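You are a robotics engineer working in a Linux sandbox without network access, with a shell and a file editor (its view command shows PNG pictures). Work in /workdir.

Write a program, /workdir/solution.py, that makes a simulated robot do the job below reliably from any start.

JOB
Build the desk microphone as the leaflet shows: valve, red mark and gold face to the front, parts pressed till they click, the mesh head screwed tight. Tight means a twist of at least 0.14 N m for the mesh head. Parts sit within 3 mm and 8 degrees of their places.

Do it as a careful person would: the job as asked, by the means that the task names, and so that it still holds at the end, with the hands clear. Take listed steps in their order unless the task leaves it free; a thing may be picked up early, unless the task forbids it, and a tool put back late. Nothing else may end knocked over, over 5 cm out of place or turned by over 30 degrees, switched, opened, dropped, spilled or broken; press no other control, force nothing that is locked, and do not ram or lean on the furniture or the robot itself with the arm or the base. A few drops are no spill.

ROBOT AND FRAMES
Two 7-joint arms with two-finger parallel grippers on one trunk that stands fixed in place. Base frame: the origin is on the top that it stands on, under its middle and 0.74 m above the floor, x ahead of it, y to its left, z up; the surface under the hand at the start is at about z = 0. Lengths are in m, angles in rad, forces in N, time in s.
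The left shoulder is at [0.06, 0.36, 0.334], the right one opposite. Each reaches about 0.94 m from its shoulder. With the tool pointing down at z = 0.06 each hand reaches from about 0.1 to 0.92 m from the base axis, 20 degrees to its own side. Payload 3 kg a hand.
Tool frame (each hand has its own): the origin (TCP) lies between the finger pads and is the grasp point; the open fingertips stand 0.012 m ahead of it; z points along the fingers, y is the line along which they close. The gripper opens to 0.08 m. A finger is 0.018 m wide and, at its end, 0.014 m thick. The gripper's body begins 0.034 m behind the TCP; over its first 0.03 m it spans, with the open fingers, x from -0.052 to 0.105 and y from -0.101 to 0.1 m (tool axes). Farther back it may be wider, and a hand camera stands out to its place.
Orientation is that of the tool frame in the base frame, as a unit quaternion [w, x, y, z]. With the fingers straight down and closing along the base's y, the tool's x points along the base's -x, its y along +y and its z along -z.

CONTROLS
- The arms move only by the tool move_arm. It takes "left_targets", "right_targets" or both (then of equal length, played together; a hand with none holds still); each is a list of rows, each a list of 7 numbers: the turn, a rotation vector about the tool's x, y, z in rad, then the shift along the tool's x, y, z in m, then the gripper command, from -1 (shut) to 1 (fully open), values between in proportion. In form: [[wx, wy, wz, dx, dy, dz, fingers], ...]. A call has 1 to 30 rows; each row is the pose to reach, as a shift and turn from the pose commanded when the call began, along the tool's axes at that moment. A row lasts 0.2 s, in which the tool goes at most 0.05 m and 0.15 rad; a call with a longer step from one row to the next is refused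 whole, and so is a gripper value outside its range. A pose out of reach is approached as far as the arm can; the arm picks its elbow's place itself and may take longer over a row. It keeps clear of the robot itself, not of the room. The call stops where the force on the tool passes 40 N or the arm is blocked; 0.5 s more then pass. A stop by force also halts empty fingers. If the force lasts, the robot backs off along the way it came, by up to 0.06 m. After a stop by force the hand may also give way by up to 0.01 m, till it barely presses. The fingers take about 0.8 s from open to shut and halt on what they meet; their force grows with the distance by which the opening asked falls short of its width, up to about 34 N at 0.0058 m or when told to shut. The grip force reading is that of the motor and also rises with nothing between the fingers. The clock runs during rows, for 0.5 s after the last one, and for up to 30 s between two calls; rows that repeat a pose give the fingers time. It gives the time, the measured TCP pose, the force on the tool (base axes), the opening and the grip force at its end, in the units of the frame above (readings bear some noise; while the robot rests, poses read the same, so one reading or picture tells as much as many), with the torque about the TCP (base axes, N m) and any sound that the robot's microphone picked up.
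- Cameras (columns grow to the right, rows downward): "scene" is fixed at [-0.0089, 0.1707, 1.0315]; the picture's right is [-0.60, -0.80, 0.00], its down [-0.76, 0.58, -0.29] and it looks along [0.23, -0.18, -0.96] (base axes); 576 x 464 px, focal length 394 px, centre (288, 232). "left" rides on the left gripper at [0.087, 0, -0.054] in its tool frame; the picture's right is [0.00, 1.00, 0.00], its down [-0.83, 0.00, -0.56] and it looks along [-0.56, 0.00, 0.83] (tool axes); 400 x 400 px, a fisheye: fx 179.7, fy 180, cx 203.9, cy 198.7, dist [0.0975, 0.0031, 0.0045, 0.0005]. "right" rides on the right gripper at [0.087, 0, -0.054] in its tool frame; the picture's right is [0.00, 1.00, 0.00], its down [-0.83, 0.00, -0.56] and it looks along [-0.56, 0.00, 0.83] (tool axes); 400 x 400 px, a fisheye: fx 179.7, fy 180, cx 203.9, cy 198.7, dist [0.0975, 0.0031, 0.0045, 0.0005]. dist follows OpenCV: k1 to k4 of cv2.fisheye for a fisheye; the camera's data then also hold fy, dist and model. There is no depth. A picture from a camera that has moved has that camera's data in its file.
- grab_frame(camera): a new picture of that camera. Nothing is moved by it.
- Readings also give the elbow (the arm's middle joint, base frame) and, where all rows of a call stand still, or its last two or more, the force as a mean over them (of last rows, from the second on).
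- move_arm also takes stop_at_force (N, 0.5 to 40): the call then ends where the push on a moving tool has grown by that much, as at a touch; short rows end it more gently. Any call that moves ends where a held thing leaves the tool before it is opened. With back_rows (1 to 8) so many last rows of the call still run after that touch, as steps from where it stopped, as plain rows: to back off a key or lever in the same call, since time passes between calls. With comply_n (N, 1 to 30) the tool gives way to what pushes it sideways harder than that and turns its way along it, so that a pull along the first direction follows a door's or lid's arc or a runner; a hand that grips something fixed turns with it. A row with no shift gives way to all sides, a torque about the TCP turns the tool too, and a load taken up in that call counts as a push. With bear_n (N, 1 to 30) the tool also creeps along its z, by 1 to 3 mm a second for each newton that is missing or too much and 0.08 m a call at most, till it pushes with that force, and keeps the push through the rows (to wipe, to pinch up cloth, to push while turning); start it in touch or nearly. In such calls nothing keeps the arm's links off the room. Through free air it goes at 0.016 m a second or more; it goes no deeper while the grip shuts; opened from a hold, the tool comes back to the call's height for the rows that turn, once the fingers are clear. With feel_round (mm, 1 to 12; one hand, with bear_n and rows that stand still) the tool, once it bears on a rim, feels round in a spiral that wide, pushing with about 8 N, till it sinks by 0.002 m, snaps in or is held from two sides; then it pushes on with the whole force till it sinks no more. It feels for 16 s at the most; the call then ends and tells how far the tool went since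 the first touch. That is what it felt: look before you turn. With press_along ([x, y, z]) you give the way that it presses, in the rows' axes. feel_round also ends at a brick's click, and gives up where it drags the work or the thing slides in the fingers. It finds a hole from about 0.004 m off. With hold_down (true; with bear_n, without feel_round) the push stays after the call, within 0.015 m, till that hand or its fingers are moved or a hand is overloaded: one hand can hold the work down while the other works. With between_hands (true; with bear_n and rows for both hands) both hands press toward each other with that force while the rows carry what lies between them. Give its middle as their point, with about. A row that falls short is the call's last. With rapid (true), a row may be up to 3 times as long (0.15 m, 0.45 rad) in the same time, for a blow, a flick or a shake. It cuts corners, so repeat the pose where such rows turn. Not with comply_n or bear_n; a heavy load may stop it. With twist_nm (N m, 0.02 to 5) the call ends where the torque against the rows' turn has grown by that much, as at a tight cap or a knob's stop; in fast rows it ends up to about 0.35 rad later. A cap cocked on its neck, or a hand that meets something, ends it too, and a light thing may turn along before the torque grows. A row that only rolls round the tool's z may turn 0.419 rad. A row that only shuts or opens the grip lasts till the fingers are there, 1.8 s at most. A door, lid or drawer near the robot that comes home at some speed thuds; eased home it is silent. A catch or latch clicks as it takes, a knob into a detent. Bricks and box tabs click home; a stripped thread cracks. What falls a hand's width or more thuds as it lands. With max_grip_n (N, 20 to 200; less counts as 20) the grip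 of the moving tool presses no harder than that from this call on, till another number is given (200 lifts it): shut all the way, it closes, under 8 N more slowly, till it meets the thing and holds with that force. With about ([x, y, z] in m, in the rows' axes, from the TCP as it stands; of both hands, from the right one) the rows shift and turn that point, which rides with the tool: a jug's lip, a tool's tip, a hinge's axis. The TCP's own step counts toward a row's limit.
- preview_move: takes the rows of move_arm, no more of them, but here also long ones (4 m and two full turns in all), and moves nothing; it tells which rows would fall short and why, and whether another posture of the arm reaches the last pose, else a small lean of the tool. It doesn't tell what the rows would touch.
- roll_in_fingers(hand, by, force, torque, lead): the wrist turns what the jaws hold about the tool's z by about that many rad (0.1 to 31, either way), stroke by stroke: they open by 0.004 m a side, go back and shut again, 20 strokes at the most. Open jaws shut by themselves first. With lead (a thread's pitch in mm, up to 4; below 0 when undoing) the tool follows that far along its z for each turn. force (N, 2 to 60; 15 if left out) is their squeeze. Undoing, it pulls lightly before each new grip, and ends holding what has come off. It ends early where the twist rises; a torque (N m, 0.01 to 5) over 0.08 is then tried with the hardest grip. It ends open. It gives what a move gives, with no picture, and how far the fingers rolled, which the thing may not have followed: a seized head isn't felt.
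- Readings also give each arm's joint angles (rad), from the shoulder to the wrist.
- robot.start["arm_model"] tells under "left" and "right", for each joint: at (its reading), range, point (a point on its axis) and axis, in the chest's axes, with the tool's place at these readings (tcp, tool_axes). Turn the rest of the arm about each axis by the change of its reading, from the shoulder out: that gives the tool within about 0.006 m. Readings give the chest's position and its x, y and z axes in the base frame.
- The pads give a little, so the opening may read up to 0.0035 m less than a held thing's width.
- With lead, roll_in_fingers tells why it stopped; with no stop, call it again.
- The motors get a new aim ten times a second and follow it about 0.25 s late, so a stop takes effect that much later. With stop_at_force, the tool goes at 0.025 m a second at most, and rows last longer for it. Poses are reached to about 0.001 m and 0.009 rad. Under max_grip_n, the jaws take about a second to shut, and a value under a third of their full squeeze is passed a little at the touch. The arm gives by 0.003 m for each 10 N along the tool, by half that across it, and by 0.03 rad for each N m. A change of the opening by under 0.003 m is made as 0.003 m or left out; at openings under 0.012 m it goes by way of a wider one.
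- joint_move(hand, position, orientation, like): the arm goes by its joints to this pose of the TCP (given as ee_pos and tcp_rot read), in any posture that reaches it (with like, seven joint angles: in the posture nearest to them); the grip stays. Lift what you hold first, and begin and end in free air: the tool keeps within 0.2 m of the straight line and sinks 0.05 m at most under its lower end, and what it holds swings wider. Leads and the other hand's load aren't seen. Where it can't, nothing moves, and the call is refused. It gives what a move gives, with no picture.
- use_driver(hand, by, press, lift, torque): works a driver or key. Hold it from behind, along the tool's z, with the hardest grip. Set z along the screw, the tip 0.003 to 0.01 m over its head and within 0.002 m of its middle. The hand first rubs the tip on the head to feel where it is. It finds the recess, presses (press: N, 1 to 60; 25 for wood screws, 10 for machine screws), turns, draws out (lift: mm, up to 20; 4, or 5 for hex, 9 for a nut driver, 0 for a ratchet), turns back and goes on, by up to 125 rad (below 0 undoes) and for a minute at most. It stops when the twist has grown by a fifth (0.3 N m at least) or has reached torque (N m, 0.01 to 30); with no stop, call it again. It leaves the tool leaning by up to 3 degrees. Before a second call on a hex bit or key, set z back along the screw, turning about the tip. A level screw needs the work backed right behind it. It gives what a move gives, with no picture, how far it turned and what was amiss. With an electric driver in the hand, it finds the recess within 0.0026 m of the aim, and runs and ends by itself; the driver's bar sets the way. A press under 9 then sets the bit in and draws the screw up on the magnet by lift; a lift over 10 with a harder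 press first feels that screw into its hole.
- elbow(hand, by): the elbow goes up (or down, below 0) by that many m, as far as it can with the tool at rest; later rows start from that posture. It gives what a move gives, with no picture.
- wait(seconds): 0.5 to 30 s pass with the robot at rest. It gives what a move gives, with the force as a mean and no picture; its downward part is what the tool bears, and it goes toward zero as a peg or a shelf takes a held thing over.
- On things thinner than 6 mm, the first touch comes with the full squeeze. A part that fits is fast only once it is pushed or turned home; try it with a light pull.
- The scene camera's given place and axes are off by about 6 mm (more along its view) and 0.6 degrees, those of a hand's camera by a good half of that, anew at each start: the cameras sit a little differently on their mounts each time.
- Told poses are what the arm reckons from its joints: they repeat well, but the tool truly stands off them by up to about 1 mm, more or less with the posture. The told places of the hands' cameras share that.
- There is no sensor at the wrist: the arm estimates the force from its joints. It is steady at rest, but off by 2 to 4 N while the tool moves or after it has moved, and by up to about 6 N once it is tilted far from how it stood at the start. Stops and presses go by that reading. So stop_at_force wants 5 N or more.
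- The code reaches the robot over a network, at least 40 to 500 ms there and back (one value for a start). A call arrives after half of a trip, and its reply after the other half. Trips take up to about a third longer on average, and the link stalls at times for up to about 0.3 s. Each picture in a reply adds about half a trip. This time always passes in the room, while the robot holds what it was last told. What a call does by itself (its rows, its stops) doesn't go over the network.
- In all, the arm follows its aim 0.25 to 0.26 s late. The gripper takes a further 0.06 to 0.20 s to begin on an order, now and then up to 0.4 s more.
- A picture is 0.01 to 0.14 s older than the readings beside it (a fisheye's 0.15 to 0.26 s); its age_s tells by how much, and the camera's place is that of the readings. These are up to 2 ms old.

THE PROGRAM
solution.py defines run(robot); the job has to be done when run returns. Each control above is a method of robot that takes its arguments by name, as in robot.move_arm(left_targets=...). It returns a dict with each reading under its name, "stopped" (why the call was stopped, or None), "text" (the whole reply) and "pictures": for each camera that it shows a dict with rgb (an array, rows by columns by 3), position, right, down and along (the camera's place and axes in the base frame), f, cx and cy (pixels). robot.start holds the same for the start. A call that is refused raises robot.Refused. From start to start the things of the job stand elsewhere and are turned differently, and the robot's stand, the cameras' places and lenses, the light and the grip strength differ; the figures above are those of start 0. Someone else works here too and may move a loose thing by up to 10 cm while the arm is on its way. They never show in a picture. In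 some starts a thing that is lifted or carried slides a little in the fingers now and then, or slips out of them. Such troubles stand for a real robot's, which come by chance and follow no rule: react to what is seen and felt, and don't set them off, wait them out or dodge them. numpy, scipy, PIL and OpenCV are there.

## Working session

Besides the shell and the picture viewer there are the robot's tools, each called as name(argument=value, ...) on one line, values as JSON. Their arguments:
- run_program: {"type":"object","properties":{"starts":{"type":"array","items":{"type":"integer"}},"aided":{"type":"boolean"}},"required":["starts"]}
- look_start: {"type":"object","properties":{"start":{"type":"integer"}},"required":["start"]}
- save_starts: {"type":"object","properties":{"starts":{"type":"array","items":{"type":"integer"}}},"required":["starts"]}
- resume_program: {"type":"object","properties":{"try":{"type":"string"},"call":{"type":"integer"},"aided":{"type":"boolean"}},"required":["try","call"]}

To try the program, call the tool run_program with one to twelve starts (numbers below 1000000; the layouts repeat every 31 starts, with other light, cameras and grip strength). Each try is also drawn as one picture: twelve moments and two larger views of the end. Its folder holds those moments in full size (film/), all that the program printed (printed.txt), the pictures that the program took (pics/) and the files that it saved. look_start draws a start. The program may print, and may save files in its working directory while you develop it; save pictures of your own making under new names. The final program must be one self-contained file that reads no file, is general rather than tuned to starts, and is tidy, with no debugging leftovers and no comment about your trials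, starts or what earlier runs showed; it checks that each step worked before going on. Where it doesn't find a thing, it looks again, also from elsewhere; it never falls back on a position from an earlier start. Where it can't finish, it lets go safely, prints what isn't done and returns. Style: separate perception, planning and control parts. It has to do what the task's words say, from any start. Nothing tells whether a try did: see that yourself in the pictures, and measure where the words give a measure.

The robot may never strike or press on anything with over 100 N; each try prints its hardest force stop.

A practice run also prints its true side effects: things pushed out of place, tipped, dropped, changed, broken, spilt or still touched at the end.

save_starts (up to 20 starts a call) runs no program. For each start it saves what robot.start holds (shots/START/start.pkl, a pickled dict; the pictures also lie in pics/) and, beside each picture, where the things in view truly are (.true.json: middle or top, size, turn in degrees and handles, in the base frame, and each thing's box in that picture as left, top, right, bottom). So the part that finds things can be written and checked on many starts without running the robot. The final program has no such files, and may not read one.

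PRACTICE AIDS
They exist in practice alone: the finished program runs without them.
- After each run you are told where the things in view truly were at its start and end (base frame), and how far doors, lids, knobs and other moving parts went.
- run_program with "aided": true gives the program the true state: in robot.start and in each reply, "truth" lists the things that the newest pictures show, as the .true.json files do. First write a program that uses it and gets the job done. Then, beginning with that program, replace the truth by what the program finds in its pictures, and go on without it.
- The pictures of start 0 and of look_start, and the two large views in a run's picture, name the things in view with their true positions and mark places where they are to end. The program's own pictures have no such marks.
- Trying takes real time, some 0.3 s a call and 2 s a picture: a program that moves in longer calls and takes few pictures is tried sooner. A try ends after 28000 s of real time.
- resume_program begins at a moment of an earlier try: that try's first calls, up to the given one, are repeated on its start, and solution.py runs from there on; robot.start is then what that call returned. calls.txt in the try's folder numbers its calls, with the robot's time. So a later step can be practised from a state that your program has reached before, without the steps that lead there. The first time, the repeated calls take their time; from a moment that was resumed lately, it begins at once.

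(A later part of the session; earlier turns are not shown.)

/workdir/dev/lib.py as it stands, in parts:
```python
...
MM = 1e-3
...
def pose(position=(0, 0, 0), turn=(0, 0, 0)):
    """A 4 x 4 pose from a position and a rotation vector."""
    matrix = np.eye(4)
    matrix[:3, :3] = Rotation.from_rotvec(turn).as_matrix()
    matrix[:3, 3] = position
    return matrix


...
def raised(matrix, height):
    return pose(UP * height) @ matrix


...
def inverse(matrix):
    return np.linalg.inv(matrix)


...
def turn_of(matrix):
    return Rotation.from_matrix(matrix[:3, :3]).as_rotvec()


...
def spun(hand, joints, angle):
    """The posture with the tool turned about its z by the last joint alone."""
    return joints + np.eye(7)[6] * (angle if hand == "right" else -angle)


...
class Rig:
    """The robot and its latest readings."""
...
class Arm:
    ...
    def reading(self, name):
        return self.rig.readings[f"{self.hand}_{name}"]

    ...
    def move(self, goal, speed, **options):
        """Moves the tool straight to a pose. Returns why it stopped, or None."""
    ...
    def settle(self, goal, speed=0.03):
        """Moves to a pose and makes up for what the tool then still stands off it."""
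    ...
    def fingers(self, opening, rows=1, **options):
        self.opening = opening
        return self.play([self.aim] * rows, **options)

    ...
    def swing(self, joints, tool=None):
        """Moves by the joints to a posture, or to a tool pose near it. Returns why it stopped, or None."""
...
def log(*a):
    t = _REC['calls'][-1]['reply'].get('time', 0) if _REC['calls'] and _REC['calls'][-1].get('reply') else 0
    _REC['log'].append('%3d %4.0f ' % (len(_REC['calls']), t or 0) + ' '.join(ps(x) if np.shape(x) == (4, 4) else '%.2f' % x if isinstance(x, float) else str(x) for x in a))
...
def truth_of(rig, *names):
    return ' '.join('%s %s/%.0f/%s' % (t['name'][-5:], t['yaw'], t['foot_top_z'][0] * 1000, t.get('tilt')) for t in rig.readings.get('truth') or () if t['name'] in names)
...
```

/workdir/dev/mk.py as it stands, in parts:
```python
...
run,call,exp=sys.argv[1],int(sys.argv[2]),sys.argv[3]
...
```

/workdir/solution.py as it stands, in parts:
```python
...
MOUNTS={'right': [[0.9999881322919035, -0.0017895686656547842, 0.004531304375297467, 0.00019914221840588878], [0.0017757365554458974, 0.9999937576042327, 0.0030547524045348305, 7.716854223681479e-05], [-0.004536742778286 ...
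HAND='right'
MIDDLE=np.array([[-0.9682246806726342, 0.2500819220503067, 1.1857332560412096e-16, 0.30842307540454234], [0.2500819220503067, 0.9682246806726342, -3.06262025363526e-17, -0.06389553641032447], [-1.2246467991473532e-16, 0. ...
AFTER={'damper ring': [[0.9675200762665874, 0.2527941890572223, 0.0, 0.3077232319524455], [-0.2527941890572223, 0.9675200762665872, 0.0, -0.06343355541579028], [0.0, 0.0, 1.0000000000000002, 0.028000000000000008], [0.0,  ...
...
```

```bash
cd /workdir; sed -n 420,700p src/6_job.py
```

```text
                stood = stroke.low @ arm.load.pose
                self.scout.see_load(arm, arm.look())
                self.enter(part, stood @ inverse(arm.load.pose))
                self.bench.places[part] = stood
                return self.let_go(stroke.height)
        raise Trouble(f"there is no place to put the {part.name} down")

    def set_in(self, part):
        arm, rig = self.arm, self.arm.rig
        stroke = self.stroke_to(self.bench.seat(part))
        if stroke.posture is None or self.hold is not part.hold:
            self.put_down()
            raise Trouble(f"the {part.name} has to be taken another way")
        self.pilot.approach(arm, stroke)
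        home = stroke.low
        for height in (0.004, 0.003):
            self.check_hold()
            home = self.home(part, home)
            arm.settle(raised(home, part.entry * MM + height))
        log('before', inverse(raised(home, part.entry * MM + height)) @ arm.tool)  #DEV
        due = rig.latched + part.clicks
        try:
            if part is HEAD:
                self.cap(raised(home, self.HEAD_DROP))
            else:
                self.enter(part, home)
                self.press(part, home, due)
        except Trouble:
            arm.move(raised(home, stroke.height), 0.03, stop_at_force=25)
            raise
        self.bench.fitted[part] = inverse(self.bench.places[FOOT]) @ self.bench.seat(part)
        self.let_go(stroke.height + 0.01)
        if rig.latched < due or not self.scout.see_fitted(arm, part):
            raise Defect(f"the {part.name} did not stay in its place")

    def home(self, part, planned):
        """The tool pose at which the held part is home, turned about as planned if the part is round."""
        yaw = yaw_of(planned @ self.arm.load.pose)
        seat = self.scout.see_seat(self.arm, part)
        return (seat if part.keyed else standing(*seat[:2, 3], yaw, seat[2, 3])) @ inverse(self.arm.load.pose)

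    def height_over(self, home):
        return self.arm.tool[2, 3] - home[2, 3]

    def lower(self, home):
        """Lowers the held part until something bears it. Returns whether it is then nearly home."""
        arm = self.arm
        for _ in range(6):
            stopped = None
            for level, speed in ((0.008, 0.015), (-0.005, 0.008)):
                if not stopped and arm.aim[2, 3] > home[2, 3] + level:
                    stopped = arm.rise(home[2, 3] + level - arm.aim[2, 3], speed, stop_at_force=6)
            touch = self.height_over(home)
            log('touch %.1f' % (touch * 1000), arm.reading('wrist_force'), (arm.tool - home)[:2, 3] * 1000)  #DEV
            if stopped == FELL_SHORT:
                arm.barred.append(home)
                raise Trouble(stopped)
            if touch > self.NEARLY_HOME:
                arm.bear(9, rows=3, comply_n=2)
                log('borne %.1f' % (self.height_over(home) * 1000), arm.reading('wrist_force'), (arm.tool - home)[:2, 3] * 1000)  #DEV
            if not self.NEARLY_HOME < self.height_over(home) < touch - 1.5 * MM:
                break
        return self.height_over(home) <= self.NEARLY_HOME

    def enter(self, part, home):
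        """Gets the held part down into its place, trying ever farther aside while it meets a rim."""
        axes = (home @ self.arm.load.pose)[:3, :2]
        for offset in probe_offsets(part):
            aside = pose(axes @ offset) @ home
            if offset.any():
                self.arm.rise(0.005, 0.02)
                self.arm.settle(raised(aside, self.height_over(home)), 0.01)
            self.check_hold()
            if self.lower(home):
                return
        raise Trouble(f"the {part.name} does not go in")

    def press(self, part, home, due):
        """Presses ever harder until the latch clicks; a part that has none is pressed down firmly."""
        arm, rig = self.arm, self.arm.rig
        for force in self.PRESS_FORCES:
            if rig.latched >= due and (part.clicks or force > 15):
                return
            arm.bear(force, comply_n=3)
            log('bear %d %.1f' % (force, self.height_over(home) * 1000), arm.reading('wrist_force'), (arm.tool - home)[:2, 3] * 1000)  #DEV
        if rig.latched < due:
            raise Trouble(f"the {part.name} does not click")

    def cap(self, above_thread):
        """Lowers the head over the capsule without leaning on anything: a sideways push unlatches the plate."""
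        for _ in range(3):
            if not self.arm.move(above_thread, 0.012, stop_at_force=6):
                return
            log('cap stop %.1f' % (self.height_over(above_thread) * 1000), self.arm.reading('wrist_force'))  #DEV
            if self.height_over(above_thread) < 2 * MM:
                return
        raise Trouble("the mesh head does not go over the capsule")

    def let_go(self, rise):
        arm, opening = self.arm, release_opening(self.hold)
        arm.fingers(opening)
        self.forget_load()
        arm.rise(rise)


class HeadDriver:
    """Screws the head down with a light grip, the tool turning about the head's axis by the last joint alone.

    The plate under the head unlatches at a small sideways push, so the axis is measured first, the strokes
    are short, and the robot listens after every step.
    """

    GRIP_HEIGHT = 34.5 * MM
    OPENING = 0.062
    STROKE, STEP = 0.9, 0.15          # rad
    FREE_RUN = 17.6                   # the head turns freely for at least so long (rad)
    LONGEST_RUN = 30
    LIGHT, FIRM = 6, 12               # grip forces (N)
    TIGHT, AMPLY_TIGHT = 0.14, 0.19   # N m

    def __init__(self, scout):
        self.scout, self.pilot, self.bench = scout, scout.pilot, scout.bench
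        self.turned = 0.0
        self.slack_width = 0.053      # the opening at which the fingers just touch
        self.arm = self.sweep = self.middle = None
        self.offset = np.zeros(3)     # what the aim has to stand off for the tool to be on the axis

    def tighten(self):
        self.scout.locate_missing()
        seat = self.bench.seat(HEAD)
        self.sweep = cheapest(plan_sweep(self.pilot.free_space(arm, self.OPENING), carried(seat, UP * self.GRIP_HEIGHT),
                                         yaw_of(seat), self.STROKE / 2) for arm in self.pilot.arms.values())
        if self.sweep.hand is None:
            raise Trouble("neither hand can turn the mesh head")
        log('sweep', self.sweep.hand, self.sweep.stroke.posture.round(1), self.sweep.back, self.sweep.forth)  #DEV
        self.arm = arm = self.pilot.arms[self.sweep.hand]
        arm.fingers(self.OPENING + 0.008)
        self.pilot.approach(arm, self.sweep.stroke)
        self.scout.check_things(arm.look(), FOOT)
        self.middle = self.sweep.stroke.low.copy()
        self.middle[:2, 3] = self.bench.seat(HEAD)[:2, 3]
        try:
            if stopped := arm.move(self.middle, 0.025, stop_at_force=8):
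                raise Trouble(f"the fingers did not get round the mesh head: {stopped}")
            arm.fingers(self.OPENING)
            self.centre()
            self.screw()
            self.check_mark()
        finally:
            arm.fingers(self.OPENING + 0.008)
            arm.rise(self.sweep.stroke.height)

    @property
    def angle(self):
        return turn_of(inverse(self.middle) @ self.arm.tool)[2]

    def spin(self, angle):
        """Turns the tool to an angle from its middle pose."""
        like = spun(self.arm.hand, self.arm.joints, angle - self.angle)
        stopped = self.arm.swing(like, pose(self.offset) @ self.middle @ pose(turn=(0, 0, angle)))
        if stopped and "left the tool" not in stopped:
            raise Trouble(f"the hand does not turn: {stopped}")

    def spin_open(self, angle):
        """Turns the open hand, and learns from where it then stands."""
        self.spin(angle)
        self.offset = np.clip(self.offset - 0.4 * (self.arm.tool - self.middle)[:3, 3] * (1, 1, 0), -1.5 * MM, 1.5 * MM)

    def centre(self):
        """Puts the tool's axis on the head's, as seen from three sides."""
        views = []
        for angle in (self.sweep.forth, -self.sweep.back, 0):
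            self.spin_open(angle)
            views.append(self.arm.look())
            note('centre', hand=self.arm.hand, mount=self.arm.mount, middle=self.middle)  #DEV
        head = HEAD.at(raised(self.bench.seat(HEAD), -self.turned * HEAD_LEAD))
        found = fit(views, head, freedom(2 * MM, 2 * MM, 2 * MM), freedom(0.3 * MM, 0.3 * MM, 0.3 * MM))
        log('centre', inverse(head.pose) @ found.pose, found.support, found.mount, 'off', self.offset * 1000)  #DEV
        if found.support < 0.5 or found.pose[2, 3] > head.pose[2, 3] + 3 * MM:
            raise Trouble("the mesh head does not sit on its thread")
        self.middle[:2, 3] = found.pose[:2, 3]

    def screw(self):
        """Runs the head down in long strokes, then feels for the tight spot in ever shorter ones."""
        twists = [0.0, 0.0]
        while twists[-1] < self.AMPLY_TIGHT and min(twists[-2:]) < self.TIGHT:
            if self.turned > self.LONGEST_RUN:
                raise Defect("the mesh head does not get tight")
            if twists[-1] >= 0.06:
                twists.append(self.stroke(0.09, self.FIRM))
            elif self.turned < self.FREE_RUN - 0.1:
                twists.append(self.stroke(min(self.STROKE, self.FREE_RUN - self.turned), self.LIGHT))
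            else:
                twists.append(self.stroke(0.25, self.FIRM))

    def stroke(self, angle, force):
        """Grips, turns and lets go. Returns the twist that the head bore at the end."""
        arm, rig = self.arm, self.arm.rig
        latched = rig.latched
        self.spin_open(-angle / 2)
        p0 = (arm.tool - self.middle)[:2, 3] * 1000  #DEV
        arm.fingers(self.slack_width - force / GRIP_STIFFNESS, rows=3)
        f0 = arm.reading("finger_force")  #DEV
        self.slack_width += 0.4 * np.clip(arm.reading("finger_force") - force, -4, 4) / GRIP_STIFFNESS
        steps = math.ceil(angle / self.STEP - 0.01)
        for step in range(1, steps + 1):
            self.spin(angle * (step / steps - 0.5))
            self.turned += angle / steps
            if rig.latched < latched:
                self.spin(angle * ((step - 0.5) / steps - 0.5))
                break
        borne = arm.reading("moment")[2]
        p1, f1 = (arm.tool - self.middle)[:2, 3] * 1000, arm.reading("finger_force")  #DEV
        arm.fingers(self.OPENING, rows=3)
        log('stroke %.2f to %.2f F %.0f>%.0f twist %.2f' % (angle, self.turned, f0, f1, borne - arm.reading("moment")[2]), p0.round(1), p1.round(1), 'w %.1f' % (self.slack_width * 1000), truth_of(rig, 'mesh head', 'head plate'))  #DEV
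        if step < steps or rig.latched < latched:
            rig.call("wait", seconds=1)
            if rig.latched < latched:
                raise Defect("the head plate came unlatched")
            self.centre()
            return 0.0
        return borne - arm.reading("moment")[2]

    def check_mark(self):
        self.spin_open(0)
        view = self.arm.look().behind(self.bench.bodies(PLATE))
        place = self.bench.place(PLATE)
        turned = best_turn([view], PLATE, place)
        log('mark', inverse(place) @ turned)  #DEV
        note('mark', hand=self.arm.hand, mount=self.arm.mount, place=place)  #DEV


def persist(step, *arguments, tries=6):
    """Tries a step until it goes without trouble."""
    for tries_left in reversed(range(tries)):
        try:
            return step(*arguments)
        except Trouble as trouble:
            log('TROUBLE', trouble)  #DEV
            if not tries_left:
                raise
            print(f"Trying again: {trouble}.")


def run(robot):
    rig = Rig(robot)
    pilot = Pilot(rig, Bench())
    scout = Scout(pilot)
    fitter = Fitter(scout)
    steps = [("find the parts", scout.survey)]
    for part in STEPS:
        steps.append((f"fit the {part.name}", partial(fitter.install, part)))
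        if part is HEAD:
            steps.append(("screw the mesh head tight", HeadDriver(scout).tighten))
    try:
        while steps:
            log('-----', steps[0][0])  #DEV
            persist(steps[0][1])
            steps.pop(0)
        print("The microphone is built.")
    except (Trouble, Defect) as reason:
        log('GAVE UP', reason)  #DEV
        print(f"Stopped: {reason}. Not done: {', '.join(name for name, _ in steps)}.")
    with suppress(Trouble):
        if fitter.arm and fitter.holds_on():
            persist(fitter.put_down, tries=3)
    for arm in rig.arms.values():
        with suppress(Trouble):
            persist(pilot.rest, arm, tries=3)
```

```bash
cd /workdir; cat dev/x7.py; cat dev/mk.py; cat dev/hooks.py; cat dev/L
```

```text
def run(robot):
    rig=Rig(robot); rig.latched=0; a=rig.arms[HAND]; a.mount=np.array(MOUNTS[HAND]); a.opening=0.062
    seat=np.array(AFTER['mesh head']); M=MIDDLE.copy(); M[:2,3]=(seat@pose((0.0002,0.0003,0)))[:2,3]
    def rep(tag): log(tag,((inverse(seat)@a.tool)[:3,3]*1000).round(1),(seat[:3,:3].T@a.reading('wrist_force')).round(1),'F',a.reading('finger_force'),'gap %.1f'%(a.gap*1000),truth_of(rig,'head plate','mesh head'))
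    top=raised(M,0.044)
    for w in (20,30,36,42,46,49,51,52):
        a.move(top,0.05); a.fingers(0.062); a.fingers(w*MM); a.settle(top)
        a.move(raised(M,0.005),0.008,stop_at_force=5); rep('w %d'%w)
        if rig.latched<0: return
"mk.py RUN CALL exp.py: solution.py = library + state of RUN at CALL + experiment"
import sys,pickle,glob,numpy as np
run,call,exp=sys.argv[1],int(sys.argv[2]),sys.argv[3]
R=pickle.load(open(f'/workdir/runs/{run}/rec.pkl','rb'))
N=[n for n in R['notes'] if n['call']<=call]
mounts={n['hand']:n['mount'].tolist() for n in N if 'mount' in n}
c=[n for n in N if n['kind']=='centre']
aft=[n for n in N if n['kind']=='after']
text = "\n\n".join(open(f).read().strip("\n") + "\n" for f in sorted(glob.glob('/workdir/src/*.py')))
hooks=open('/workdir/dev/hooks.py').read()
state=f"\nMOUNTS={mounts}\nHAND={c[-1]['hand']!r}\nMIDDLE=np.array({c[-1]['middle'].tolist()})\n" if c else f"\nMOUNTS={mounts}\n"
state+=f"AFTER={ {n['part']:n['place'].tolist() for n in aft} }\n"
open('/workdir/solution.py','w').write(text+state+open(exp).read()+hooks)


# ---- development only: recorder and log
import pickle as _pickle, time as _time, traceback as _tb
_REC = dict(calls=[], notes=[], log=[]); _TRUTH = {}
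def ps(T): return '%s %s' % ((T[:3, 3] * 1000).round(1), np.degrees(turn_of(T)).round(1))
def log(*a):
    t = _REC['calls'][-1]['reply'].get('time', 0) if _REC['calls'] and _REC['calls'][-1].get('reply') else 0
    _REC['log'].append('%3d %4.0f ' % (len(_REC['calls']), t or 0) + ' '.join(ps(x) if np.shape(x) == (4, 4) else '%.2f' % x if isinstance(x, float) else str(x) for x in a))
def note(kind, **k): _REC['notes'].append(dict(kind=kind, call=len(_REC['calls']), **k))
def truth_of(rig, *names):
    return ' '.join('%s %s/%.0f/%s' % (t['name'][-5:], t['yaw'], t['foot_top_z'][0] * 1000, t.get('tilt')) for t in rig.readings.get('truth') or () if t['name'] in names)
def true_slide(arm, part, first=False):
    key = {'green board': 'board', 'left knob': 'knob', 'right knob': 'knob'}.get(part.name, part.name)
    ts = [t for t in arm.rig.readings.get('truth') or () if t['name'].endswith(key)]
    if not ts: return None
    t = min(ts, key=lambda t: length(np.array(t['centre']) - arm.tool[:3, 3]))
    p = carried(inverse(arm.tool), np.array(t['centre'])) * 1000
    if first: _TRUTH['p'] = p
    return '%s tilt %s' % ((p - _TRUTH.get('p', p)).round(1), t.get('tilt'))
def _pack(reply):
    r = dict(reply); r['pictures'] = {c: {**p, 'rgb': cv2.imencode('.png', np.asarray(p['rgb']))[1]} for c, p in (r.get('pictures') or {}).items()}
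    return r
class _Proxy:
    def __init__(s, robot): s._r = robot; s.start = robot.start; s.Refused = robot.Refused; _REC['start'] = _pack(robot.start)
    def __getattr__(s, name):
        def call(**a):
            e = dict(name=name, args=a); _REC['calls'].append(e)
            try: r = getattr(s._r, name)(**a)
            except s.Refused as x:
                e['refused'] = str(x); log('REFUSED', name, x); raise
            e['reply'] = _pack(r)
            extra = [l[:150] for l in r['text'].split('\n') if l.startswith(('heard', 'the ', 'fingers rolled'))]
            if r.get('stopped'): extra.append('stop: ' + r['stopped'][:90])
            if extra: log('   ~', name, *extra)
            return r
        return call
_run = run
def run(robot):
    np.set_printoptions(precision=3, suppress=True, linewidth=170); t = _time.time()
    try: _run(_Proxy(robot))
    except Exception:
        log(_tb.format_exc()); print(_tb.format_exc()[-600:])
    finally:
        log('real %.0f s, cpu %.0f s' % (_time.time() - t, _time.process_time()))
        _pickle.dump(_REC, open('rec.pkl', 'wb')); open('log.txt', 'w').write('\n'.join(_REC['log']) + '\n')
#!/bin/bash
cut -c1-${2:-175} /workdir/runs/$1/log.txt | sed 's/  */ /g; s/stop: stopped in row/STOP/; s/the force on the tool changed.*//; s/\[ /[/g; s/ \]/]/g'
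```

```bash
cd /workdir; cat dev/x1.py dev/x2.py dev/x4.py; sed -n '/^def plan_sweep/,/^def spun/p' src/4_planning.py; grep -n "def spun" -A14 src/4_planning.py; grep -n "class Sweep" -A16 src/4_planning.py
```

```text
def run(robot):
    rig=Rig(robot); rig.latched=0; a=rig.arms[HAND]; a.mount=np.array(MOUNTS[HAND]); a.opening=0.062
    seat=np.array(AFTER['mesh head']); M=MIDDLE.copy(); M[:2,3]=(seat@pose((0.0002,0.0003,0)))[:2,3]
    log('tool in seat',inverse(seat)@M)
    def rep(tag): log(tag,((inverse(seat)@a.tool)[:3,3]*1000).round(1),seat[:3,:3].T@a.reading('wrist_force'),a.reading('moment'),'F',a.reading('finger_force'),truth_of(rig,'head plate'))
    a.settle(M); rep('pre')
    for w in (0.0505,):
      for d in ((0,1),(0,-1),(1,0),(-1,0)):
        a.settle(M); a.fingers(w,rows=3); rep('grip')
        D=seat[:3,:3]@np.array([*d,0.])
        for k in range(1,13):
            a.move(pose(D*k*0.4*MM)@M,0.02)
            if rig.latched<0 or k%3==0: rep('%s %.1f'%(d,k*0.4))
            if rig.latched<0: break
        a.move(M,0.02); rep('back'); a.fingers(0.062,rows=3); rep('open')
        if rig.latched<0:
            a.move(raised(M,0.045),0.05); a.fingers(0.02); a.move(raised(M,0.03),0.02,stop_at_force=6)
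            for f in (11,15,18,21,24):
                a.bear(f); rep('bear %d'%f)
                if rig.latched>=0: break
            a.move(raised(M,0.045),0.05); a.fingers(0.066); a.move(M,0.03); a.fingers(0.062)
            if rig.latched<0: return
def run(robot):
    rig=Rig(robot); rig.latched=0; a=rig.arms[HAND]; a.mount=np.array(MOUNTS[HAND]); a.opening=0.062
    seat=np.array(AFTER['mesh head']); M=MIDDLE.copy(); M[:2,3]=(seat@pose((0.0002,0.0003,0)))[:2,3]
    def rep(tag): log(tag,((inverse(seat)@a.tool)[:3,3]*1000).round(1),'F',a.reading('finger_force'),'gap %.1f'%(a.gap*1000),truth_of(rig,'head plate'))
    def see():
        v=a.look(); out=[]
        for P,z in ((HEAD,-0.0015),(PLATE,-0.0197),(SLEEVE,-0.0837)):
            b=P.at(raised(seat,z)); f=fit([v.behind([Q.at(raised(seat,zz)) for Q,zz in ((HEAD,-0.0015),(PLATE,-0.0197),(SLEEVE,-0.0837)) if Q is not P])],b,freedom(2*MM,2*MM)); out.append(((inverse(b.pose)@f.pose)[:2,3]*1000).round(1))
        log('    seen',*out)
    a.fingers(0.07)
    for ang,s in ((0,1),(0,-1),(-1.57,1),(-1.57,-1)):
        T=M@pose((0,0,0),(0,0,ang)); a.move(T,0.03); a.settle(T@pose((0,s*0.004,0))); rep('pre %s %s'%(ang,s)); see()
        for w in np.arange(62,52,-0.5):
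            a.fingers(w*MM,rows=3); rep('w %.1f'%w)
            popped=rig.latched<0
            if popped or w in (60,58): see()
            a.fingers(0.068,rows=2)
            if popped or a.reading('finger_force')>20: break
        rep('open'); see()
        if rig.latched<0: return
def run(robot):
    rig=Rig(robot); rig.latched=0; a=rig.arms[HAND]; a.mount=np.array(MOUNTS[HAND]); a.opening=0.062
    seat=np.array(AFTER['mesh head']); M=MIDDLE.copy(); M[:2,3]=(seat@pose((0.0002,0.0003,0)))[:2,3]
    a.fingers(0.058)
    for h,ang,s in ((0,-1.57,1),(0,-1.57,1),(0.018,-1.57,1),(-0.003,-1.57,1),(0,0,1),(0,0,-1),(0,-1.57,-1),(0.018,0,1)):
        T=raised(M,h)@pose((0,0,0),(0,0,ang)); a.aim=a.tool; a.move(T,0.03); a.settle(T); out=[]
        for k in range(4,22):
            a.move(T@pose((0,s*k*0.4*MM,0)),0.01)
            out.append('%.1f:%.1f'%(s*(inverse(T)@a.tool)[1,3]*1000,a.reading('finger_force')))
            if rig.latched<0: break
        log(h,(inverse(seat)@T)[:2,1].round()*s,'POP' if rig.latched<0 else 'held',' '.join(out),truth_of(rig,'head plate','microphone foot'))
        a.move(T,0.01)
        if rig.latched<0: a.fingers(0.0528,rows=3); a.fingers(0.058,rows=3)
        if rig.latched<0: return
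def plan_sweep(space, point, front, needed):
    """The best posture for turning something at a point, with the camera near the heading front."""
    angles, best = np.arange(-16, 17) * 0.1, Sweep()
    for turn in np.radians(np.arange(-180, 180, 20)):
        stroke = best_stroke(space, tool_pose(point, front + turn), 0.045)
        if stroke.posture is None:
            continue
        joints = np.array([spun(space.hand, space.nearest(stroke.low, stroke.posture), angle) for angle in angles])
        within = (joints[:, 6] > JOINT_RANGES[6, 0] + JOINT_RESERVE) & (joints[:, 6] < JOINT_RANGES[6, 1] - JOINT_RESERVE)
        free = within & (space.slack(joints) > -0.001)
        back, forth = (0.1 * (np.argmin([*side, False]) - 1) for side in (free[16::-1], free[16:]))
        if min(back, forth) >= needed:
            cost = stroke.cost + 0.5 * abs(turn) - 0.3 * (back + forth)
            best = cheapest([best, Sweep(space.hand, stroke, back, forth, cost)])
    return best
434:def spun(hand, joints, angle):
435-    """The posture with the tool turned about its z by the last joint alone."""
436-    return joints + np.eye(7)[6] * (angle if hand == "right" else -angle)
437-
438-
439-def plan_sweep(space, point, front, needed):
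440-    """The best posture for turning something at a point, with the camera near the heading front."""
441-    angles, best = np.arange(-16, 17) * 0.1, Sweep()
442-    for turn in np.radians(np.arange(-180, 180, 20)):
443-        stroke = best_stroke(space, tool_pose(point, front + turn), 0.045)
444-        if stroke.posture is None:
445-            continue
446-        joints = np.array([spun(space.hand, space.nearest(stroke.low, stroke.posture), angle) for angle in angles])
447-        within = (joints[:, 6] > JOINT_RANGES[6, 0] + JOINT_RESERVE) & (joints[:, 6] < JOINT_RANGES[6, 1] - JOINT_RESERVE)
448-        free = within & (space.slack(joints) > -0.001)
425:class Sweep:
426-    """A posture with the tool upright, and how far the last joint may turn it back and forth from there."""
427-    hand: str = None
428-    stroke: Stroke = None
429-    back: float = 0.0
430-    forth: float = 0.0
431-    cost: float = math.inf
432-
433-
434-def spun(hand, joints, angle):
435-    """The posture with the tool turned about its z by the last joint alone."""
436-    return joints + np.eye(7)[6] * (angle if hand == "right" else -angle)
437-
438-
439-def plan_sweep(space, point, front, needed):
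440-    """The best posture for turning something at a point, with the camera near the heading front."""
441-    angles, best = np.arange(-16, 17) * 0.1, Sweep()
```

```bash
cd /workdir; cat > dev/x8.py <<'EOF'
def run(robot):
    rig=Rig(robot); rig.latched=0; a=rig.arms[HAND]; a.mount=np.array(MOUNTS[HAND]); a.opening=0.062
    seat=np.array(AFTER['mesh head']); M=MIDDLE.copy(); M[:2,3]=(seat@pose((0.0002,0.0003,0)))[:2,3]
    log('tool in seat',inverse(seat)@M)
    def rep(tag): log(tag,((inverse(seat)@a.tool)[:3,3]*1000).round(1),(seat[:3,:3].T@a.reading('wrist_force')).round(1),'F',a.reading('finger_force'),truth_of(rig,'head plate'))
    for down in (5,2.5,0):
        a.aim=a.tool; a.move(M,0.02); a.settle(M); rep('pre'); a.fingers(0.050,rows=3); rep('grip')
        B=raised(M,-down*MM); a.move(B,0.005); rep('down %s'%down)
        D=seat[:3,:3]@np.array([-1,0,0.])
        for k in range(1,13):
            a.move(pose(D*k*0.5*MM)@B,0.02)
            if rig.latched<0 or k%2==0: rep('%.1f'%(k*0.5))
            if rig.latched<0: break
        a.move(B,0.005); rep('back'); a.move(M,0.005); rep('up'); a.fingers(0.062,rows=3); rep('open')
        if rig.latched<0: return
EOF
python dev/mk.py 045_start103 419 dev/x8.py
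```

```text
(no output)
```

resume_program(try="045_start103", call=419, aided=true)

```text
start 103: the program ran to its end; ended at 544 s after 13 calls; force stops 0; side effects: none; picture: runs/054_start103/film.png
truly, at the start (base frame, m): microphone foot middle [0.297, -0.06, 0.025], turned -105.0 degrees; damper ring middle [0.122, 0.039, 0.005], turned -118.0 degrees; green amplifier board middle [0.32, -0.21, 0.036], turned -90.0 degrees; body sleeve middle [0.137, 0.142, 0.035], turned -86.0 degrees; transformer can middle [0.386, 0.083, 0.016], turned -96.0 degrees; microphone frame middle [0.19, -0.214, 0.041], turned -88.0 degrees; glass valve middle [0.315, -0.275, 0.038], turned -90.0 degrees; head plate middle [0.206, -0.296, 0.011], turned -87.0 degrees; gold capsule middle [0.315, -0.33, 0.037], turned -90.0 degrees; mesh head middle [0.234, 0.216, 0.032], turned -104.0 degrees; cream knob middle [0.408, 0.129, 0.009], turned -83.0 degrees; cream knob middle [0.332, 0.241, 0.009], turned -61.0 degrees; pop screen middle [0.315, -0.405, 0.091], turned -90.0 degrees; microphone leaflet middle [0.571, -0.024, 0.133], turned -84.0 degrees
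truly, at the end (base frame, m): microphone foot middle [0.297, -0.06, 0.025], turned -105.0 degrees; damper ring middle [0.309, -0.063, 0.033], turned -133.0 degrees; body sleeve middle [0.308, -0.063, 0.091], turned -130.0 degrees; transformer can middle [0.348, -0.018, 0.045], turned -111.0 degrees; microphone frame middle [0.309, -0.063, 0.079], turned -105.0 degrees; head plate middle [0.308, -0.063, 0.132], turned -105.0 degrees; mesh head middle [0.308, -0.063, 0.171], turned -117.0 degrees; cream knob middle [0.408, 0.129, 0.009], turned -83.0 degrees; cream knob middle [0.332, 0.241, 0.009], turned -61.0 degrees; pop screen middle [0.315, -0.405, 0.091], turned -90.0 degrees; microphone leaflet middle [0.571, -0.024, 0.133], turned -84.0 degrees
```

```bash
cd /workdir; dev/L 054_start103
```

```text
 0 0 tool in seat [0.2 0.3 34.5] [0. 180. -0.]
 2 532 pre [0.3 0.5 34.3] [0.9 0. -0.6] F 0.20 plate -106.0/120/0
 3 534 grip [0.4 0.3 34.3] [0.9 -0.5 -0.4] F 12.90 plate -106.0/120/0
 4 535 down 5 [0.8 0.4 33.1] [-1.4 -3.8 10.7] F 12.90 plate -106.0/120/0
 6 537 1.0 [0.7 0.3 33.] [2.1 -2. 10.5] F 12.80 plate -106.0/120/0
 8 538 2.0 [0.4 0.4 32.9] [5.3 -3.2 10.1] F 12.30 plate -106.0/120/0
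 10 540 ~ move_arm heard: pop
 10 540 3.0 [-1.6 0.8 32.5] [2.6 -0.8 7.] F 12.50 plate -105.0/120/1
 11 541 back [-0.3 0.7 32.2] [-2.1 -2.2 8.5] F 11.90 plate -105.0/120/1
 12 543 up [0.2 0.5 34.1] [0.5 -0.2 -0.5] F 11.80 plate -105.0/123/0
 13 544 open [0.2 0.5 34.1] [-0.1 -0.5 -0.6] F 0.10 plate -105.0/121/0
 13 544 real 15 s, cpu 1 s
```

```bash
cd /workdir; for s in 100 102 103 104 105; do echo == $s; dev/L 045_start$s 150 | grep -A70 "screw the mesh" | grep -E "stroke|centre|heard|GAVE" | cut -d' ' -f3- | sed 's/plate //; s/ head / /; s/stroke //; s/twist/t/' | head -34; done
```

```text
== 100
centre [-0.4 -0.1 0.1] [0. 0. -0.] 0.78 [0. -0.4 -0.2] [0. 0. 0.] off [0.017 0.211 0.]
0.90 to 0.90 F 2>2 t -0.01 [0.4 0.] [-0.1 0.1] w 52.7 -98.0/120/0 -85.0/140/0
0.90 to 1.80 F 5>4 t -0.01 [-0.3 0.1] [-0.1 0.1] w 52.6 -98.0/120/0 -136.0/139/0
0.90 to 2.70 F 6>6 t 0.10 [0. 0.2] [0. 0.1] w 52.7 -98.0/120/0 172.0/139/0
0.09 to 2.79 F 7>7 t -0.01 [0. 0.3] [0. 0.1] w 52.4 -98.0/120/0 167.0/139/0
0.90 to 3.69 F 5>5 t 0.04 [-0.5 0.] [-0.2 0.2] w 52.3 -98.0/120/0 115.0/139/0
0.90 to 4.59 F 6>6 t 0.01 [-0.2 0.2] [0. 0.1] w 52.3 -98.0/120/0 64.0/139/0
0.90 to 5.49 F 5>6 t 0.00 [0.1 -0.4] [0. 0.1] w 52.3 -98.0/120/0 12.0/139/0
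0.90 to 6.39 F 3>3 t 0.03 [0.1 -0.1] [0.1 0.1] w 52.1 -98.0/120/0 -40.0/138/0
0.90 to 7.29 F 8>8 t -0.02 [0.1 0.] [0.1 0.1] w 52.2 -98.0/120/0 -91.0/138/0
0.90 to 8.19 F 5>8 t 0.00 [0. -0.3] [-0.1 0.1] w 52.2 -98.0/120/0 -143.0/138/0
0.90 to 9.09 F 4>4 t -0.02 [0. 0.] [0. 0.1] w 52.0 -98.0/120/0 165.0/138/0
0.90 to 9.99 F 6>5 t -0.03 [0.2 0.1] [0.2 0.] w 52.0 -98.0/120/0 113.0/137/0
0.90 to 10.89 F 8>8 t -0.03 [-0.3 -0.5] [-0.3 0.4] w 52.1 -98.0/120/0 62.0/137/0
0.90 to 11.79 F 5>5 t -0.03 [0.3 0.1] [0.2 0.1] w 52.0 -98.0/120/0 11.0/137/0
0.90 to 12.69 F 3>4 t -0.03 [-0.1 -0.1] [-0.1 0.3] w 51.8 -98.0/120/0 -40.0/137/0
0.90 to 13.59 F 7>7 t -0.03 [0. 0.3] [0.1 0.2] w 51.9 -98.0/120/0 -92.0/137/0
0.90 to 14.49 F 8>7 t 0.03 [-0.3 -0.1] [-0.1 0.2] w 52.0 -98.0/120/0 -144.0/136/0
0.90 to 15.39 F 7>8 t 0.01 [0.6 -0.5] [0.2 0.] w 52.1 -98.0/120/0 165.0/136/0
0.90 to 16.29 F 6>5 t 0.10 [-0.2 0.5] [-0.2 0.4] w 52.1 -98.0/120/0 113.0/136/0
0.09 to 16.38 F 10>10 t 0.00 [-0.1 -0.4] [0.1 -0.1] w 51.9 -98.0/120/0 108.0/136/0
0.90 to 17.28 F 8>8 t 0.01 [0.1 0.2] [0.1 0.3] w 52.1 -98.0/120/0 57.0/136/0
0.32 to 17.60 F 6>4 t 0.00 [0. -0.1] [0.2 0.2] w 52.0 -98.0/120/0 39.0/136/0
0.25 to 17.85 F 8>7 t 0.02 [0.1 0.3] [0.2 0.2] w 51.8 -98.0/120/0 24.0/136/0
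0.25 to 18.10 F 13>13 t 0.02 [0.4 0.3] [0.1 0.1] w 51.8 -98.0/120/0 10.0/136/0
0.25 to 18.35 F 10>10 t 0.00 [0.2 0.] [-0.1 0.2] w 51.7 -98.0/120/0 -4.0/135/0
0.25 to 18.60 F 10>10 t 0.15 [-0.3 0.1] [-0.2 0.3] w 51.6 -98.0/120/0 -18.0/135/0
~ move_arm heard: pop
~ move_arm heard: snap
0.09 to 18.69 F 13>13 t -0.08 [-0.1 -0.6] [0.2 -0.7] w 51.7 -100.0/120/0 -21.0/135/0
0.25 to 18.94 F 13>13 t 0.22 [-0.2 0.3] [-0.1 0.1] w 51.7 -100.0/120/0 -35.0/135/0
~ move_arm heard: snap
== 102
centre [0.2 -0.1 -0.4] [0. 0. -0.] 0.80 [0.1 0.1 0.1] [0. 0. 0.] off [0.046 0.056 0.]
0.90 to 0.90 F 8>8 t 0.07 [-0.5 0.1] [-0.4 -0.2] w 53.1 -92.0/120/0 175.0/140/0
0.09 to 0.99 F 8>8 t 0.02 [0. 0.1] [0. -0.] w 52.9 -92.0/120/0 170.0/140/0
0.90 to 1.89 F 2>2 t 0.04 [0.3 -0.3] [0. -0.4] w 52.6 -92.0/120/0 119.0/139/0
0.90 to 2.79 F 4>6 t 0.01 [-0.6 0.1] [-0.3 -0.4] w 52.5 -92.0/120/0 68.0/139/0
~ joint_move heard: pop
0.90 to 3.54 F 8>8 t 0.00 [0.6 0.2] [0.1 0.3] w 52.6 -88.0/121/0 28.0/140/0
GAVE UP the came unlatched
== 103
centre [0.2 0.3 0.3] [0. 0. -0.] 0.83 [-0.2 -0.1 -0.1] [0. 0. 0.] off [-0.122 0.025 0.]
0.90 to 0.90 F 5>5 t -0.03 [-0. 0.] [-0. 0.3] w 52.9 -106.0/120/0 -171.0/140/0
0.90 to 1.80 F 6>7 t -0.02 [-0. 0.] [0.2 0.2] w 52.9 -106.0/120/0 137.0/139/0
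0.90 to 2.70 F 5>5 t -0.02 [0.2 0.2] [0.3 0.1] w 52.9 -106.0/120/0 86.0/139/0
0.90 to 3.60 F 5>4 t -0.03 [0.1 0.] [0.1 0.3] w 52.8 -106.0/120/0 35.0/139/0
0.90 to 4.50 F 10>9 t 0.05 [-0.2 -0.3] [-0.1 0.4] w 53.0 -106.0/120/0 -17.0/139/0
0.90 to 5.40 F 7>6 t -0.02 [-0.3 0.1] [-0.2 0.2] w 53.1 -106.0/120/0 -69.0/139/0
0.90 to 6.30 F 4>3 t 0.00 [0.3 0.2] [0.3 0.2] w 52.9 -106.0/120/0 -119.0/138/0
0.90 to 7.20 F 6>6 t -0.03 [0.4 0.2] [0.5 0.1] w 53.0 -106.0/120/0 -171.0/138/0
0.90 to 8.10 F 7>7 t -0.02 [0.1 -0.5] [0.2 0.3] w 53.0 -106.0/120/0 138.0/138/0
0.90 to 9.00 F 4>4 t 0.06 [0.2 0.3] [0.2 0.2] w 52.9 -106.0/120/0 86.0/138/0
0.09 to 9.09 F 7>7 t 0.00 [0.1 0.2] [0.1 0.2] w 52.6 -106.0/120/0 82.0/138/0
0.90 to 9.99 F 10>9 t -0.29 [-1. 0.1] [-0.5 0.6] w 52.9 -106.0/120/0 30.0/137/0
0.90 to 10.89 F 6>7 t -0.02 [0.2 -0.4] [0.2 0.2] w 52.9 -106.0/120/0 -22.0/137/0
0.90 to 11.79 F 4>4 t -0.04 [-0. 0.1] [0.1 0.4] w 52.8 -106.0/120/0 -73.0/137/0
0.90 to 12.69 F 5>6 t 0.02 [-0. 0.6] [-0. 0.4] w 52.7 -106.0/120/0 -125.0/137/0
0.90 to 13.59 F 8>7 t 0.00 [-0. 0.2] [0.1 0.4] w 52.8 -106.0/120/0 -176.0/137/0
~ move_arm heard: pop
~ move_arm heard: snap
0.90 to 13.74 F 5>5 t 0.02 [0.1 -0.8] [-0. -0.5] w 52.8 -111.0/120/0 179.0/136/0
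centre [1. -0.1 0.4] [0. 0. -0.] 0.82 [-0.1 -0.1 -0.1] [0. 0. 0.] off [-0.078 0.198 0.]
0.90 to 14.64 F 3>3 t 0.00 [-0.4 -0.2] [0.2 -0.] w 52.6 -111.0/120/0 129.0/136/0
0.90 to 15.54 F 6>6 t -0.06 [0.4 -0.2] [-0. -0.2] w 52.6 -111.0/120/0 78.0/136/0
0.90 to 16.44 F 8>7 t -0.02 [0.2 -0.] [0.2 -0.] w 52.7 -111.0/120/0 26.0/136/0
0.90 to 17.34 F 5>5 t -0.01 [0.1 0.2] [-0. 0.2] w 52.6 -111.0/120/0 -25.0/136/0
0.26 to 17.60 F 10>10 t -0.03 [-0. 0.3] [-0. 0.1] w 52.9 -111.0/120/0 -40.0/136/0
0.25 to 17.85 F 8>8 t -0.02 [0.1 0.1] [-0. 0.1] w 52.6 -111.0/120/0 -55.0/136/0
0.25 to 18.10 F 13>12 t 0.02 [-0.2 0.1] [-0.2 -0.1] w 52.6 -111.0/120/0 -69.0/135/0
0.25 to 18.35 F 10>10 t 0.02 [-0.3 0.1] [-0.2 -0.1] w 52.5 -111.0/120/0 -84.0/135/0
0.25 to 18.60 F 8>8 t 0.00 [-0.1 -0.1] [-0.1 -0.1] w 52.2 -111.0/120/0 -98.0/135/0
0.25 to 18.85 F 13>13 t 0.07 [-0.2 -0.] [-0.1 -0.1] w 52.3 -111.0/120/0 -112.0/135/0
0.09 to 18.94 F 10>10 t 0.22 [-0.1 -0.1] [-0.1 -0.1] w 52.2 -111.0/120/0 -117.0/135/0
~ move_arm heard: snap
== 104
centre [-0.1 0.1 -0.7] [0. 0. 0.] 0.71 [-0.1 0.3 0.2] [0. 0. 0.] off [-0.07 0.126 0.]
0.90 to 0.90 F 4>4 t -0.01 [0.1 0.1] [-0. 0.6] w 52.9 -99.0/120/0 -179.0/140/0
~ move_arm heard: pop
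~ move_arm heard: snap
0.90 to 1.05 F 6>6 t -0.01 [-0.1 0.2] [0.2 -0.] w 52.9 -103.0/120/0 177.0/140/0
centre [0.6 -1.2 -0.7] [0. 0. 0.] 0.71 [-0.1 0.3 0.2] [0. 0. 0.] off [0.072 -0.08 0.]
0.90 to 1.95 F 5>6 t 0.00 [-0.4 0.1] [-0.4 0.8] w 52.8 -103.0/120/0 126.0/139/0
~ move_arm heard: pop
0.90 to 2.10 F 9>9 t 0.10 [0.7 0.2] [-0.2 0.9] w 53.0 -107.0/121/0 122.0/141/0
GAVE UP the came unlatched
== 105
centre [0.2 0.4 -0.8] [0. 0. 0.] 0.82 [0.4 -0.4 -0.3] [0. 0. 0.] off [0.062 0.409 0.]
~ joint_move heard: pop
~ move_arm heard: snap
0.90 to 0.30 F 6>6 t 0.02 [0.4 -0.1] [-0.2 -0.] w 53.0 -108.0/120/0 -112.0/140/0
centre [-0.8 1.1 -1.] [0. 0. 0.] 0.75 [0.3 -0.4 -0.3] [0. 0. 0.] off [-0.044 0.451 0.]
0.90 to 1.20 F 1>2 t 0.00 [-0.3 -0.3] [-0.7 -0.3] w 52.8 -108.0/120/0 -162.0/139/0
~ move_arm heard: pop
~ move_arm heard: snap
0.90 to 1.35 F 5>4 t 0.03 [-0.3 0.5] [-0.4 0.1] w 52.7 -107.0/120/0 -167.0/139/0
centre [-0.4 1.7 -1.] [0. 0. 0.] 0.80 [0.4 -0.6 -0.4] [0. 0. 0.] off [0.05 0.337 0.]
~ move_arm heard: pop
~ move_arm heard: snap
0.90 to 1.50 F 7>7 t 0.05 [0. 0.1] [0.1 -0.4] w 52.8 -107.0/120/0 -171.0/139/0
centre [-0.6 1.9 -0.8] [0. 0. 0.] 0.81 [0.2 -0.5 -0.4] [0. 0. 0.] off [0.126 0.398 0.]
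0.90 to 2.40 F 6>6 t 0.02 [0.2 0.2] [0.1 -0.7] w 52.8 -107.0/120/0 137.0/139/0
0.90 to 3.30 F 4>4 t 0.05 [0.1 -0.2] [0.1 -0.6] w 52.7 -107.0/120/0 85.0/139/0
~ move_arm heard: pop
0.90 to 3.45 F 6>6 t -0.01 [0.4 0.4] [0.3 -0.6] w 52.7 -106.0/120/1 81.0/139/1
GAVE UP the came unlatched
```

```bash
cd /workdir; cat > dev/x9.py <<'EOF'
def run(robot):
    rig=Rig(robot); rig.latched=0; a=rig.arms[HAND]; a.mount=np.array(MOUNTS[HAND]); a.opening=0.062
    seat=np.array(AFTER['mesh head']); M=MIDDLE.copy(); M[:2,3]=(seat@pose((0.0002,0.0003,0)))[:2,3]
    a.fingers(0.07)
    q0=spun(HAND,a.joints,-turn_of(inverse(M)@a.tool)[2])
    def e(): return '%.1f,%.1f,%.1f'%tuple((a.tool-M)[:3,3]*1000)
    def T(t): return M@pose(turn=(0,0,t))
    def series(tag,angles,f):
        out=[]; t0=rig.readings['time']
        for t in angles: f(t); out.append(e())
        log(tag,'%.1fs'%((rig.readings['time']-t0)/len(angles)),' '.join(out),a.joints)
    jm=lambda t:a.swing(spun(HAND,q0,t),T(t))
    series('jm same',[0]*8,jm)
    series('jm +-0.45',[0.45,-0.45]*6,jm)
    series('jm steps',list(np.arange(-3,4)*0.15)+list(np.arange(2,-4,-1)*0.15),jm)
    series('jm +-1',[1,-1]*5,jm)
    series('wait',[0]*4,lambda t:rig.call('wait',seconds=2))
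    series('mv +-0.45',[0.45,-0.45]*6,lambda t:a.move(T(t),0.02))
    series('mv steps',list(np.arange(-3,4)*0.15)+list(np.arange(2,-4,-1)*0.15),lambda t:a.move(T(t),0.02))
    series('mv same',[-0.45]*6,lambda t:a.move(T(t),0.02))
    series('fing',[0.062,0.07]*4,lambda t:a.fingers(t))
EOF
python dev/mk.py 045_start103 419 dev/x9.py
```

```text
(no output)
```

resume_program(try="045_start103", call=419)

```text
start 103: the program ran to its end; ended at 689 s after 87 calls; force stops 0; side effects: none; picture: runs/055_start103/film.png
truly, at the start (base frame, m): microphone foot middle [0.297, -0.06, 0.025], turned -105.0 degrees; damper ring middle [0.122, 0.039, 0.005], turned -118.0 degrees; green amplifier board middle [0.32, -0.21, 0.036], turned -90.0 degrees; body sleeve middle [0.137, 0.142, 0.035], turned -86.0 degrees; transformer can middle [0.386, 0.083, 0.016], turned -96.0 degrees; microphone frame middle [0.19, -0.214, 0.041], turned -88.0 degrees; glass valve middle [0.315, -0.275, 0.038], turned -90.0 degrees; head plate middle [0.206, -0.296, 0.011], turned -87.0 degrees; gold capsule middle [0.315, -0.33, 0.037], turned -90.0 degrees; mesh head middle [0.234, 0.216, 0.032], turned -104.0 degrees; cream knob middle [0.408, 0.129, 0.009], turned -83.0 degrees; cream knob middle [0.332, 0.241, 0.009], turned -61.0 degrees; pop screen middle [0.315, -0.405, 0.091], turned -90.0 degrees; microphone leaflet middle [0.571, -0.024, 0.133], turned -84.0 degrees
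truly, at the end (base frame, m): microphone foot middle [0.297, -0.06, 0.025], turned -105.0 degrees; damper ring middle [0.309, -0.063, 0.033], turned -133.0 degrees; body sleeve middle [0.309, -0.063, 0.091], turned -130.0 degrees; transformer can middle [0.348, -0.018, 0.045], turned -111.0 degrees; microphone frame middle [0.309, -0.063, 0.079], turned -105.0 degrees; head plate middle [0.309, -0.063, 0.131], turned -106.0 degrees; mesh head middle [0.309, -0.063, 0.17], turned -119.0 degrees; cream knob middle [0.408, 0.129, 0.009], turned -83.0 degrees; cream knob middle [0.332, 0.241, 0.009], turned -61.0 degrees; pop screen middle [0.315, -0.405, 0.091], turned -90.0 degrees; microphone leaflet middle [0.571, -0.024, 0.133], turned -84.0 degrees
```

```bash
cd /workdir; dev/L 055_start103 400
```

```text
 9 537 jm same 0.8s -0.0,0.0,-0.4 -0.0,-0.2,0.0 -0.0,-0.2,0.1 -0.0,-0.2,0.1 -0.0,-0.2,0.1 -0.0,-0.2,0.1 -0.0,-0.2,0.1 -0.0,-0.2,0.1 [0.134 -0.258 0.798 2.751 0.332 0.599 0.89]
 21 560 jm +-0.45 1.9s -0.2,-0.2,-0.1 0.2,-0.3,0.5 -0.2,-0.4,-0.1 0.1,-0.3,-0.4 -0.0,-0.4,0.0 0.3,-0.5,-0.4 -0.2,-0.6,-0.1 0.2,-0.2,-0.3 -0.1,-0.3,0.1 -0.1,0.0,-0.3 -0.0,-0.2,0.0 0.2,-0.2,-0.5 [0.127 -0.258 0.805 2.751 0.342 0.597 0.431]
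 34 572 jm steps 0.9s 0.3,-0.3,-0.5 0.4,-0.3,0.6 0.1,0.1,-0.6 -0.4,0.4,0.1 0.1,-0.1,0.1 -0.0,-0.3,-0.3 -0.1,-0.3,-0.5 -0.3,-0.1,0.0 -0.3,0.1,0.1 -0.3,0.0,-0.1 -0.0,-0.1,-0.3 -0.3,0.0,-0.5 -0.2,-0.1,0.0 [0.117 -0.265 0.819 2.751 0.353 0.6 0.424]
 44 606 jm +-1 3.4s -0.0,0.4,0.0 0.3,0.3,-0.4 0.5,-0.1,-0.3 0.5,0.1,-0.5 0.1,-0.3,0.1 -0.0,0.2,-0.4 0.2,0.1,0.1 -0.1,0.2,0.2 0.1,0.0,-0.2 -0.0,0.0,-0.1 [0.122 -0.262 0.81 2.751 0.339 0.599 -0.113]
 48 616 wait 2.6s -0.0,-0.1,-0.1 -0.0,-0.1,-0.1 -0.0,-0.1,-0.1 -0.0,-0.1,-0.1 [0.122 -0.262 0.81 2.751 0.339 0.599 -0.113]
 60 662 mv +-0.45 3.8s -0.2,-0.1,-0.3 0.1,0.0,-0.4 0.2,0.0,0.3 0.1,-0.1,0.0 0.3,-0.1,0.2 0.1,-0.2,-0.2 -0.1,0.1,0.3 -0.2,-0.1,-0.2 0.4,-0.3,0.1 -0.1,-0.3,-0.4 -0.1,0.0,0.3 -0.2,-0.1,-0.1 [0.059 -0.279 0.881 2.747 0.386 0.609 0.401]
 73 676 mv steps 1.1s -0.1,-0.1,0.0 -0.2,-0.1,-0.2 -0.0,0.0,-0.3 -0.0,0.3,-0.2 0.2,0.2,-0.2 -0.0,0.1,0.2 -0.1,0.0,-0.3 0.1,0.1,-0.1 0.1,0.2,-0.1 0.2,0.2,-0.1 0.2,0.1,-0.1 0.2,-0.1,-0.4 -0.0,0.1,-0.3 [0.065 -0.276 0.874 2.747 0.382 0.606 0.407]
 79 681 mv same 0.8s -0.1,0.2,-0.3 -0.1,0.2,-0.3 -0.1,0.2,-0.3 -0.1,0.2,-0.3 -0.1,0.2,-0.3 -0.1,0.2,-0.3 [0.065 -0.276 0.876 2.747 0.382 0.607 0.407]
 87 689 fing 1.0s -0.1,0.2,-0.4 -0.1,0.2,-0.4 -0.2,0.1,0.0 -0.3,0.0,-0.1 -0.3,0.0,-0.1 -0.3,0.0,-0.2 -0.3,0.0,-0.2 -0.4,0.0,-0.3 [0.065 -0.278 0.874 2.749 0.382 0.607 0.407]
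 87 689 real 62 s, cpu 1 s
```

```bash
cd /workdir; for r in 046 047 048 049 050 051 052; do grep -l -E "POP|held" runs/${r}_start103/log.txt; done; grep -h -E "POP| held" runs/04[6-9]_start103/log.txt runs/05[0-2]_start103/log.txt | cut -c1-260
```

```text
runs/049_start103/log.txt
 12  545 0 [-1.  0.] POP 1.1:0.1 1.6:0.2 1.6:0.9 1.7:1.1 2.1:1.5 2.3:2.8 2.3:2.8 4.6:0.6  foot -105.0/0/0 plate -105.0/120/1
 27  557 0 [-1.  0.] POP 1.8:0.0 1.8:0.0 2.6:0.0 2.9:0.1 2.8:0.1 3.4:0.8 3.4:1.1 3.8:2.0 3.8:2.7 3.8:2.9 5.9:0.6  foot -105.0/0/0 plate -105.0/119/2
 45  573 0.02 [-1.  0.] POP 0.4:0.2 1.4:0.0 1.4:0.0 2.2:0.2 2.1:0.1 3.0:0.1 2.9:0.1 3.9:0.2 3.8:0.0 4.4:0.8 4.4:0.9 5.8:0.4  foot -105.0/0/0 plate -105.0/120/1grep: runs/052_start103/log.txt: No such file or directory
```

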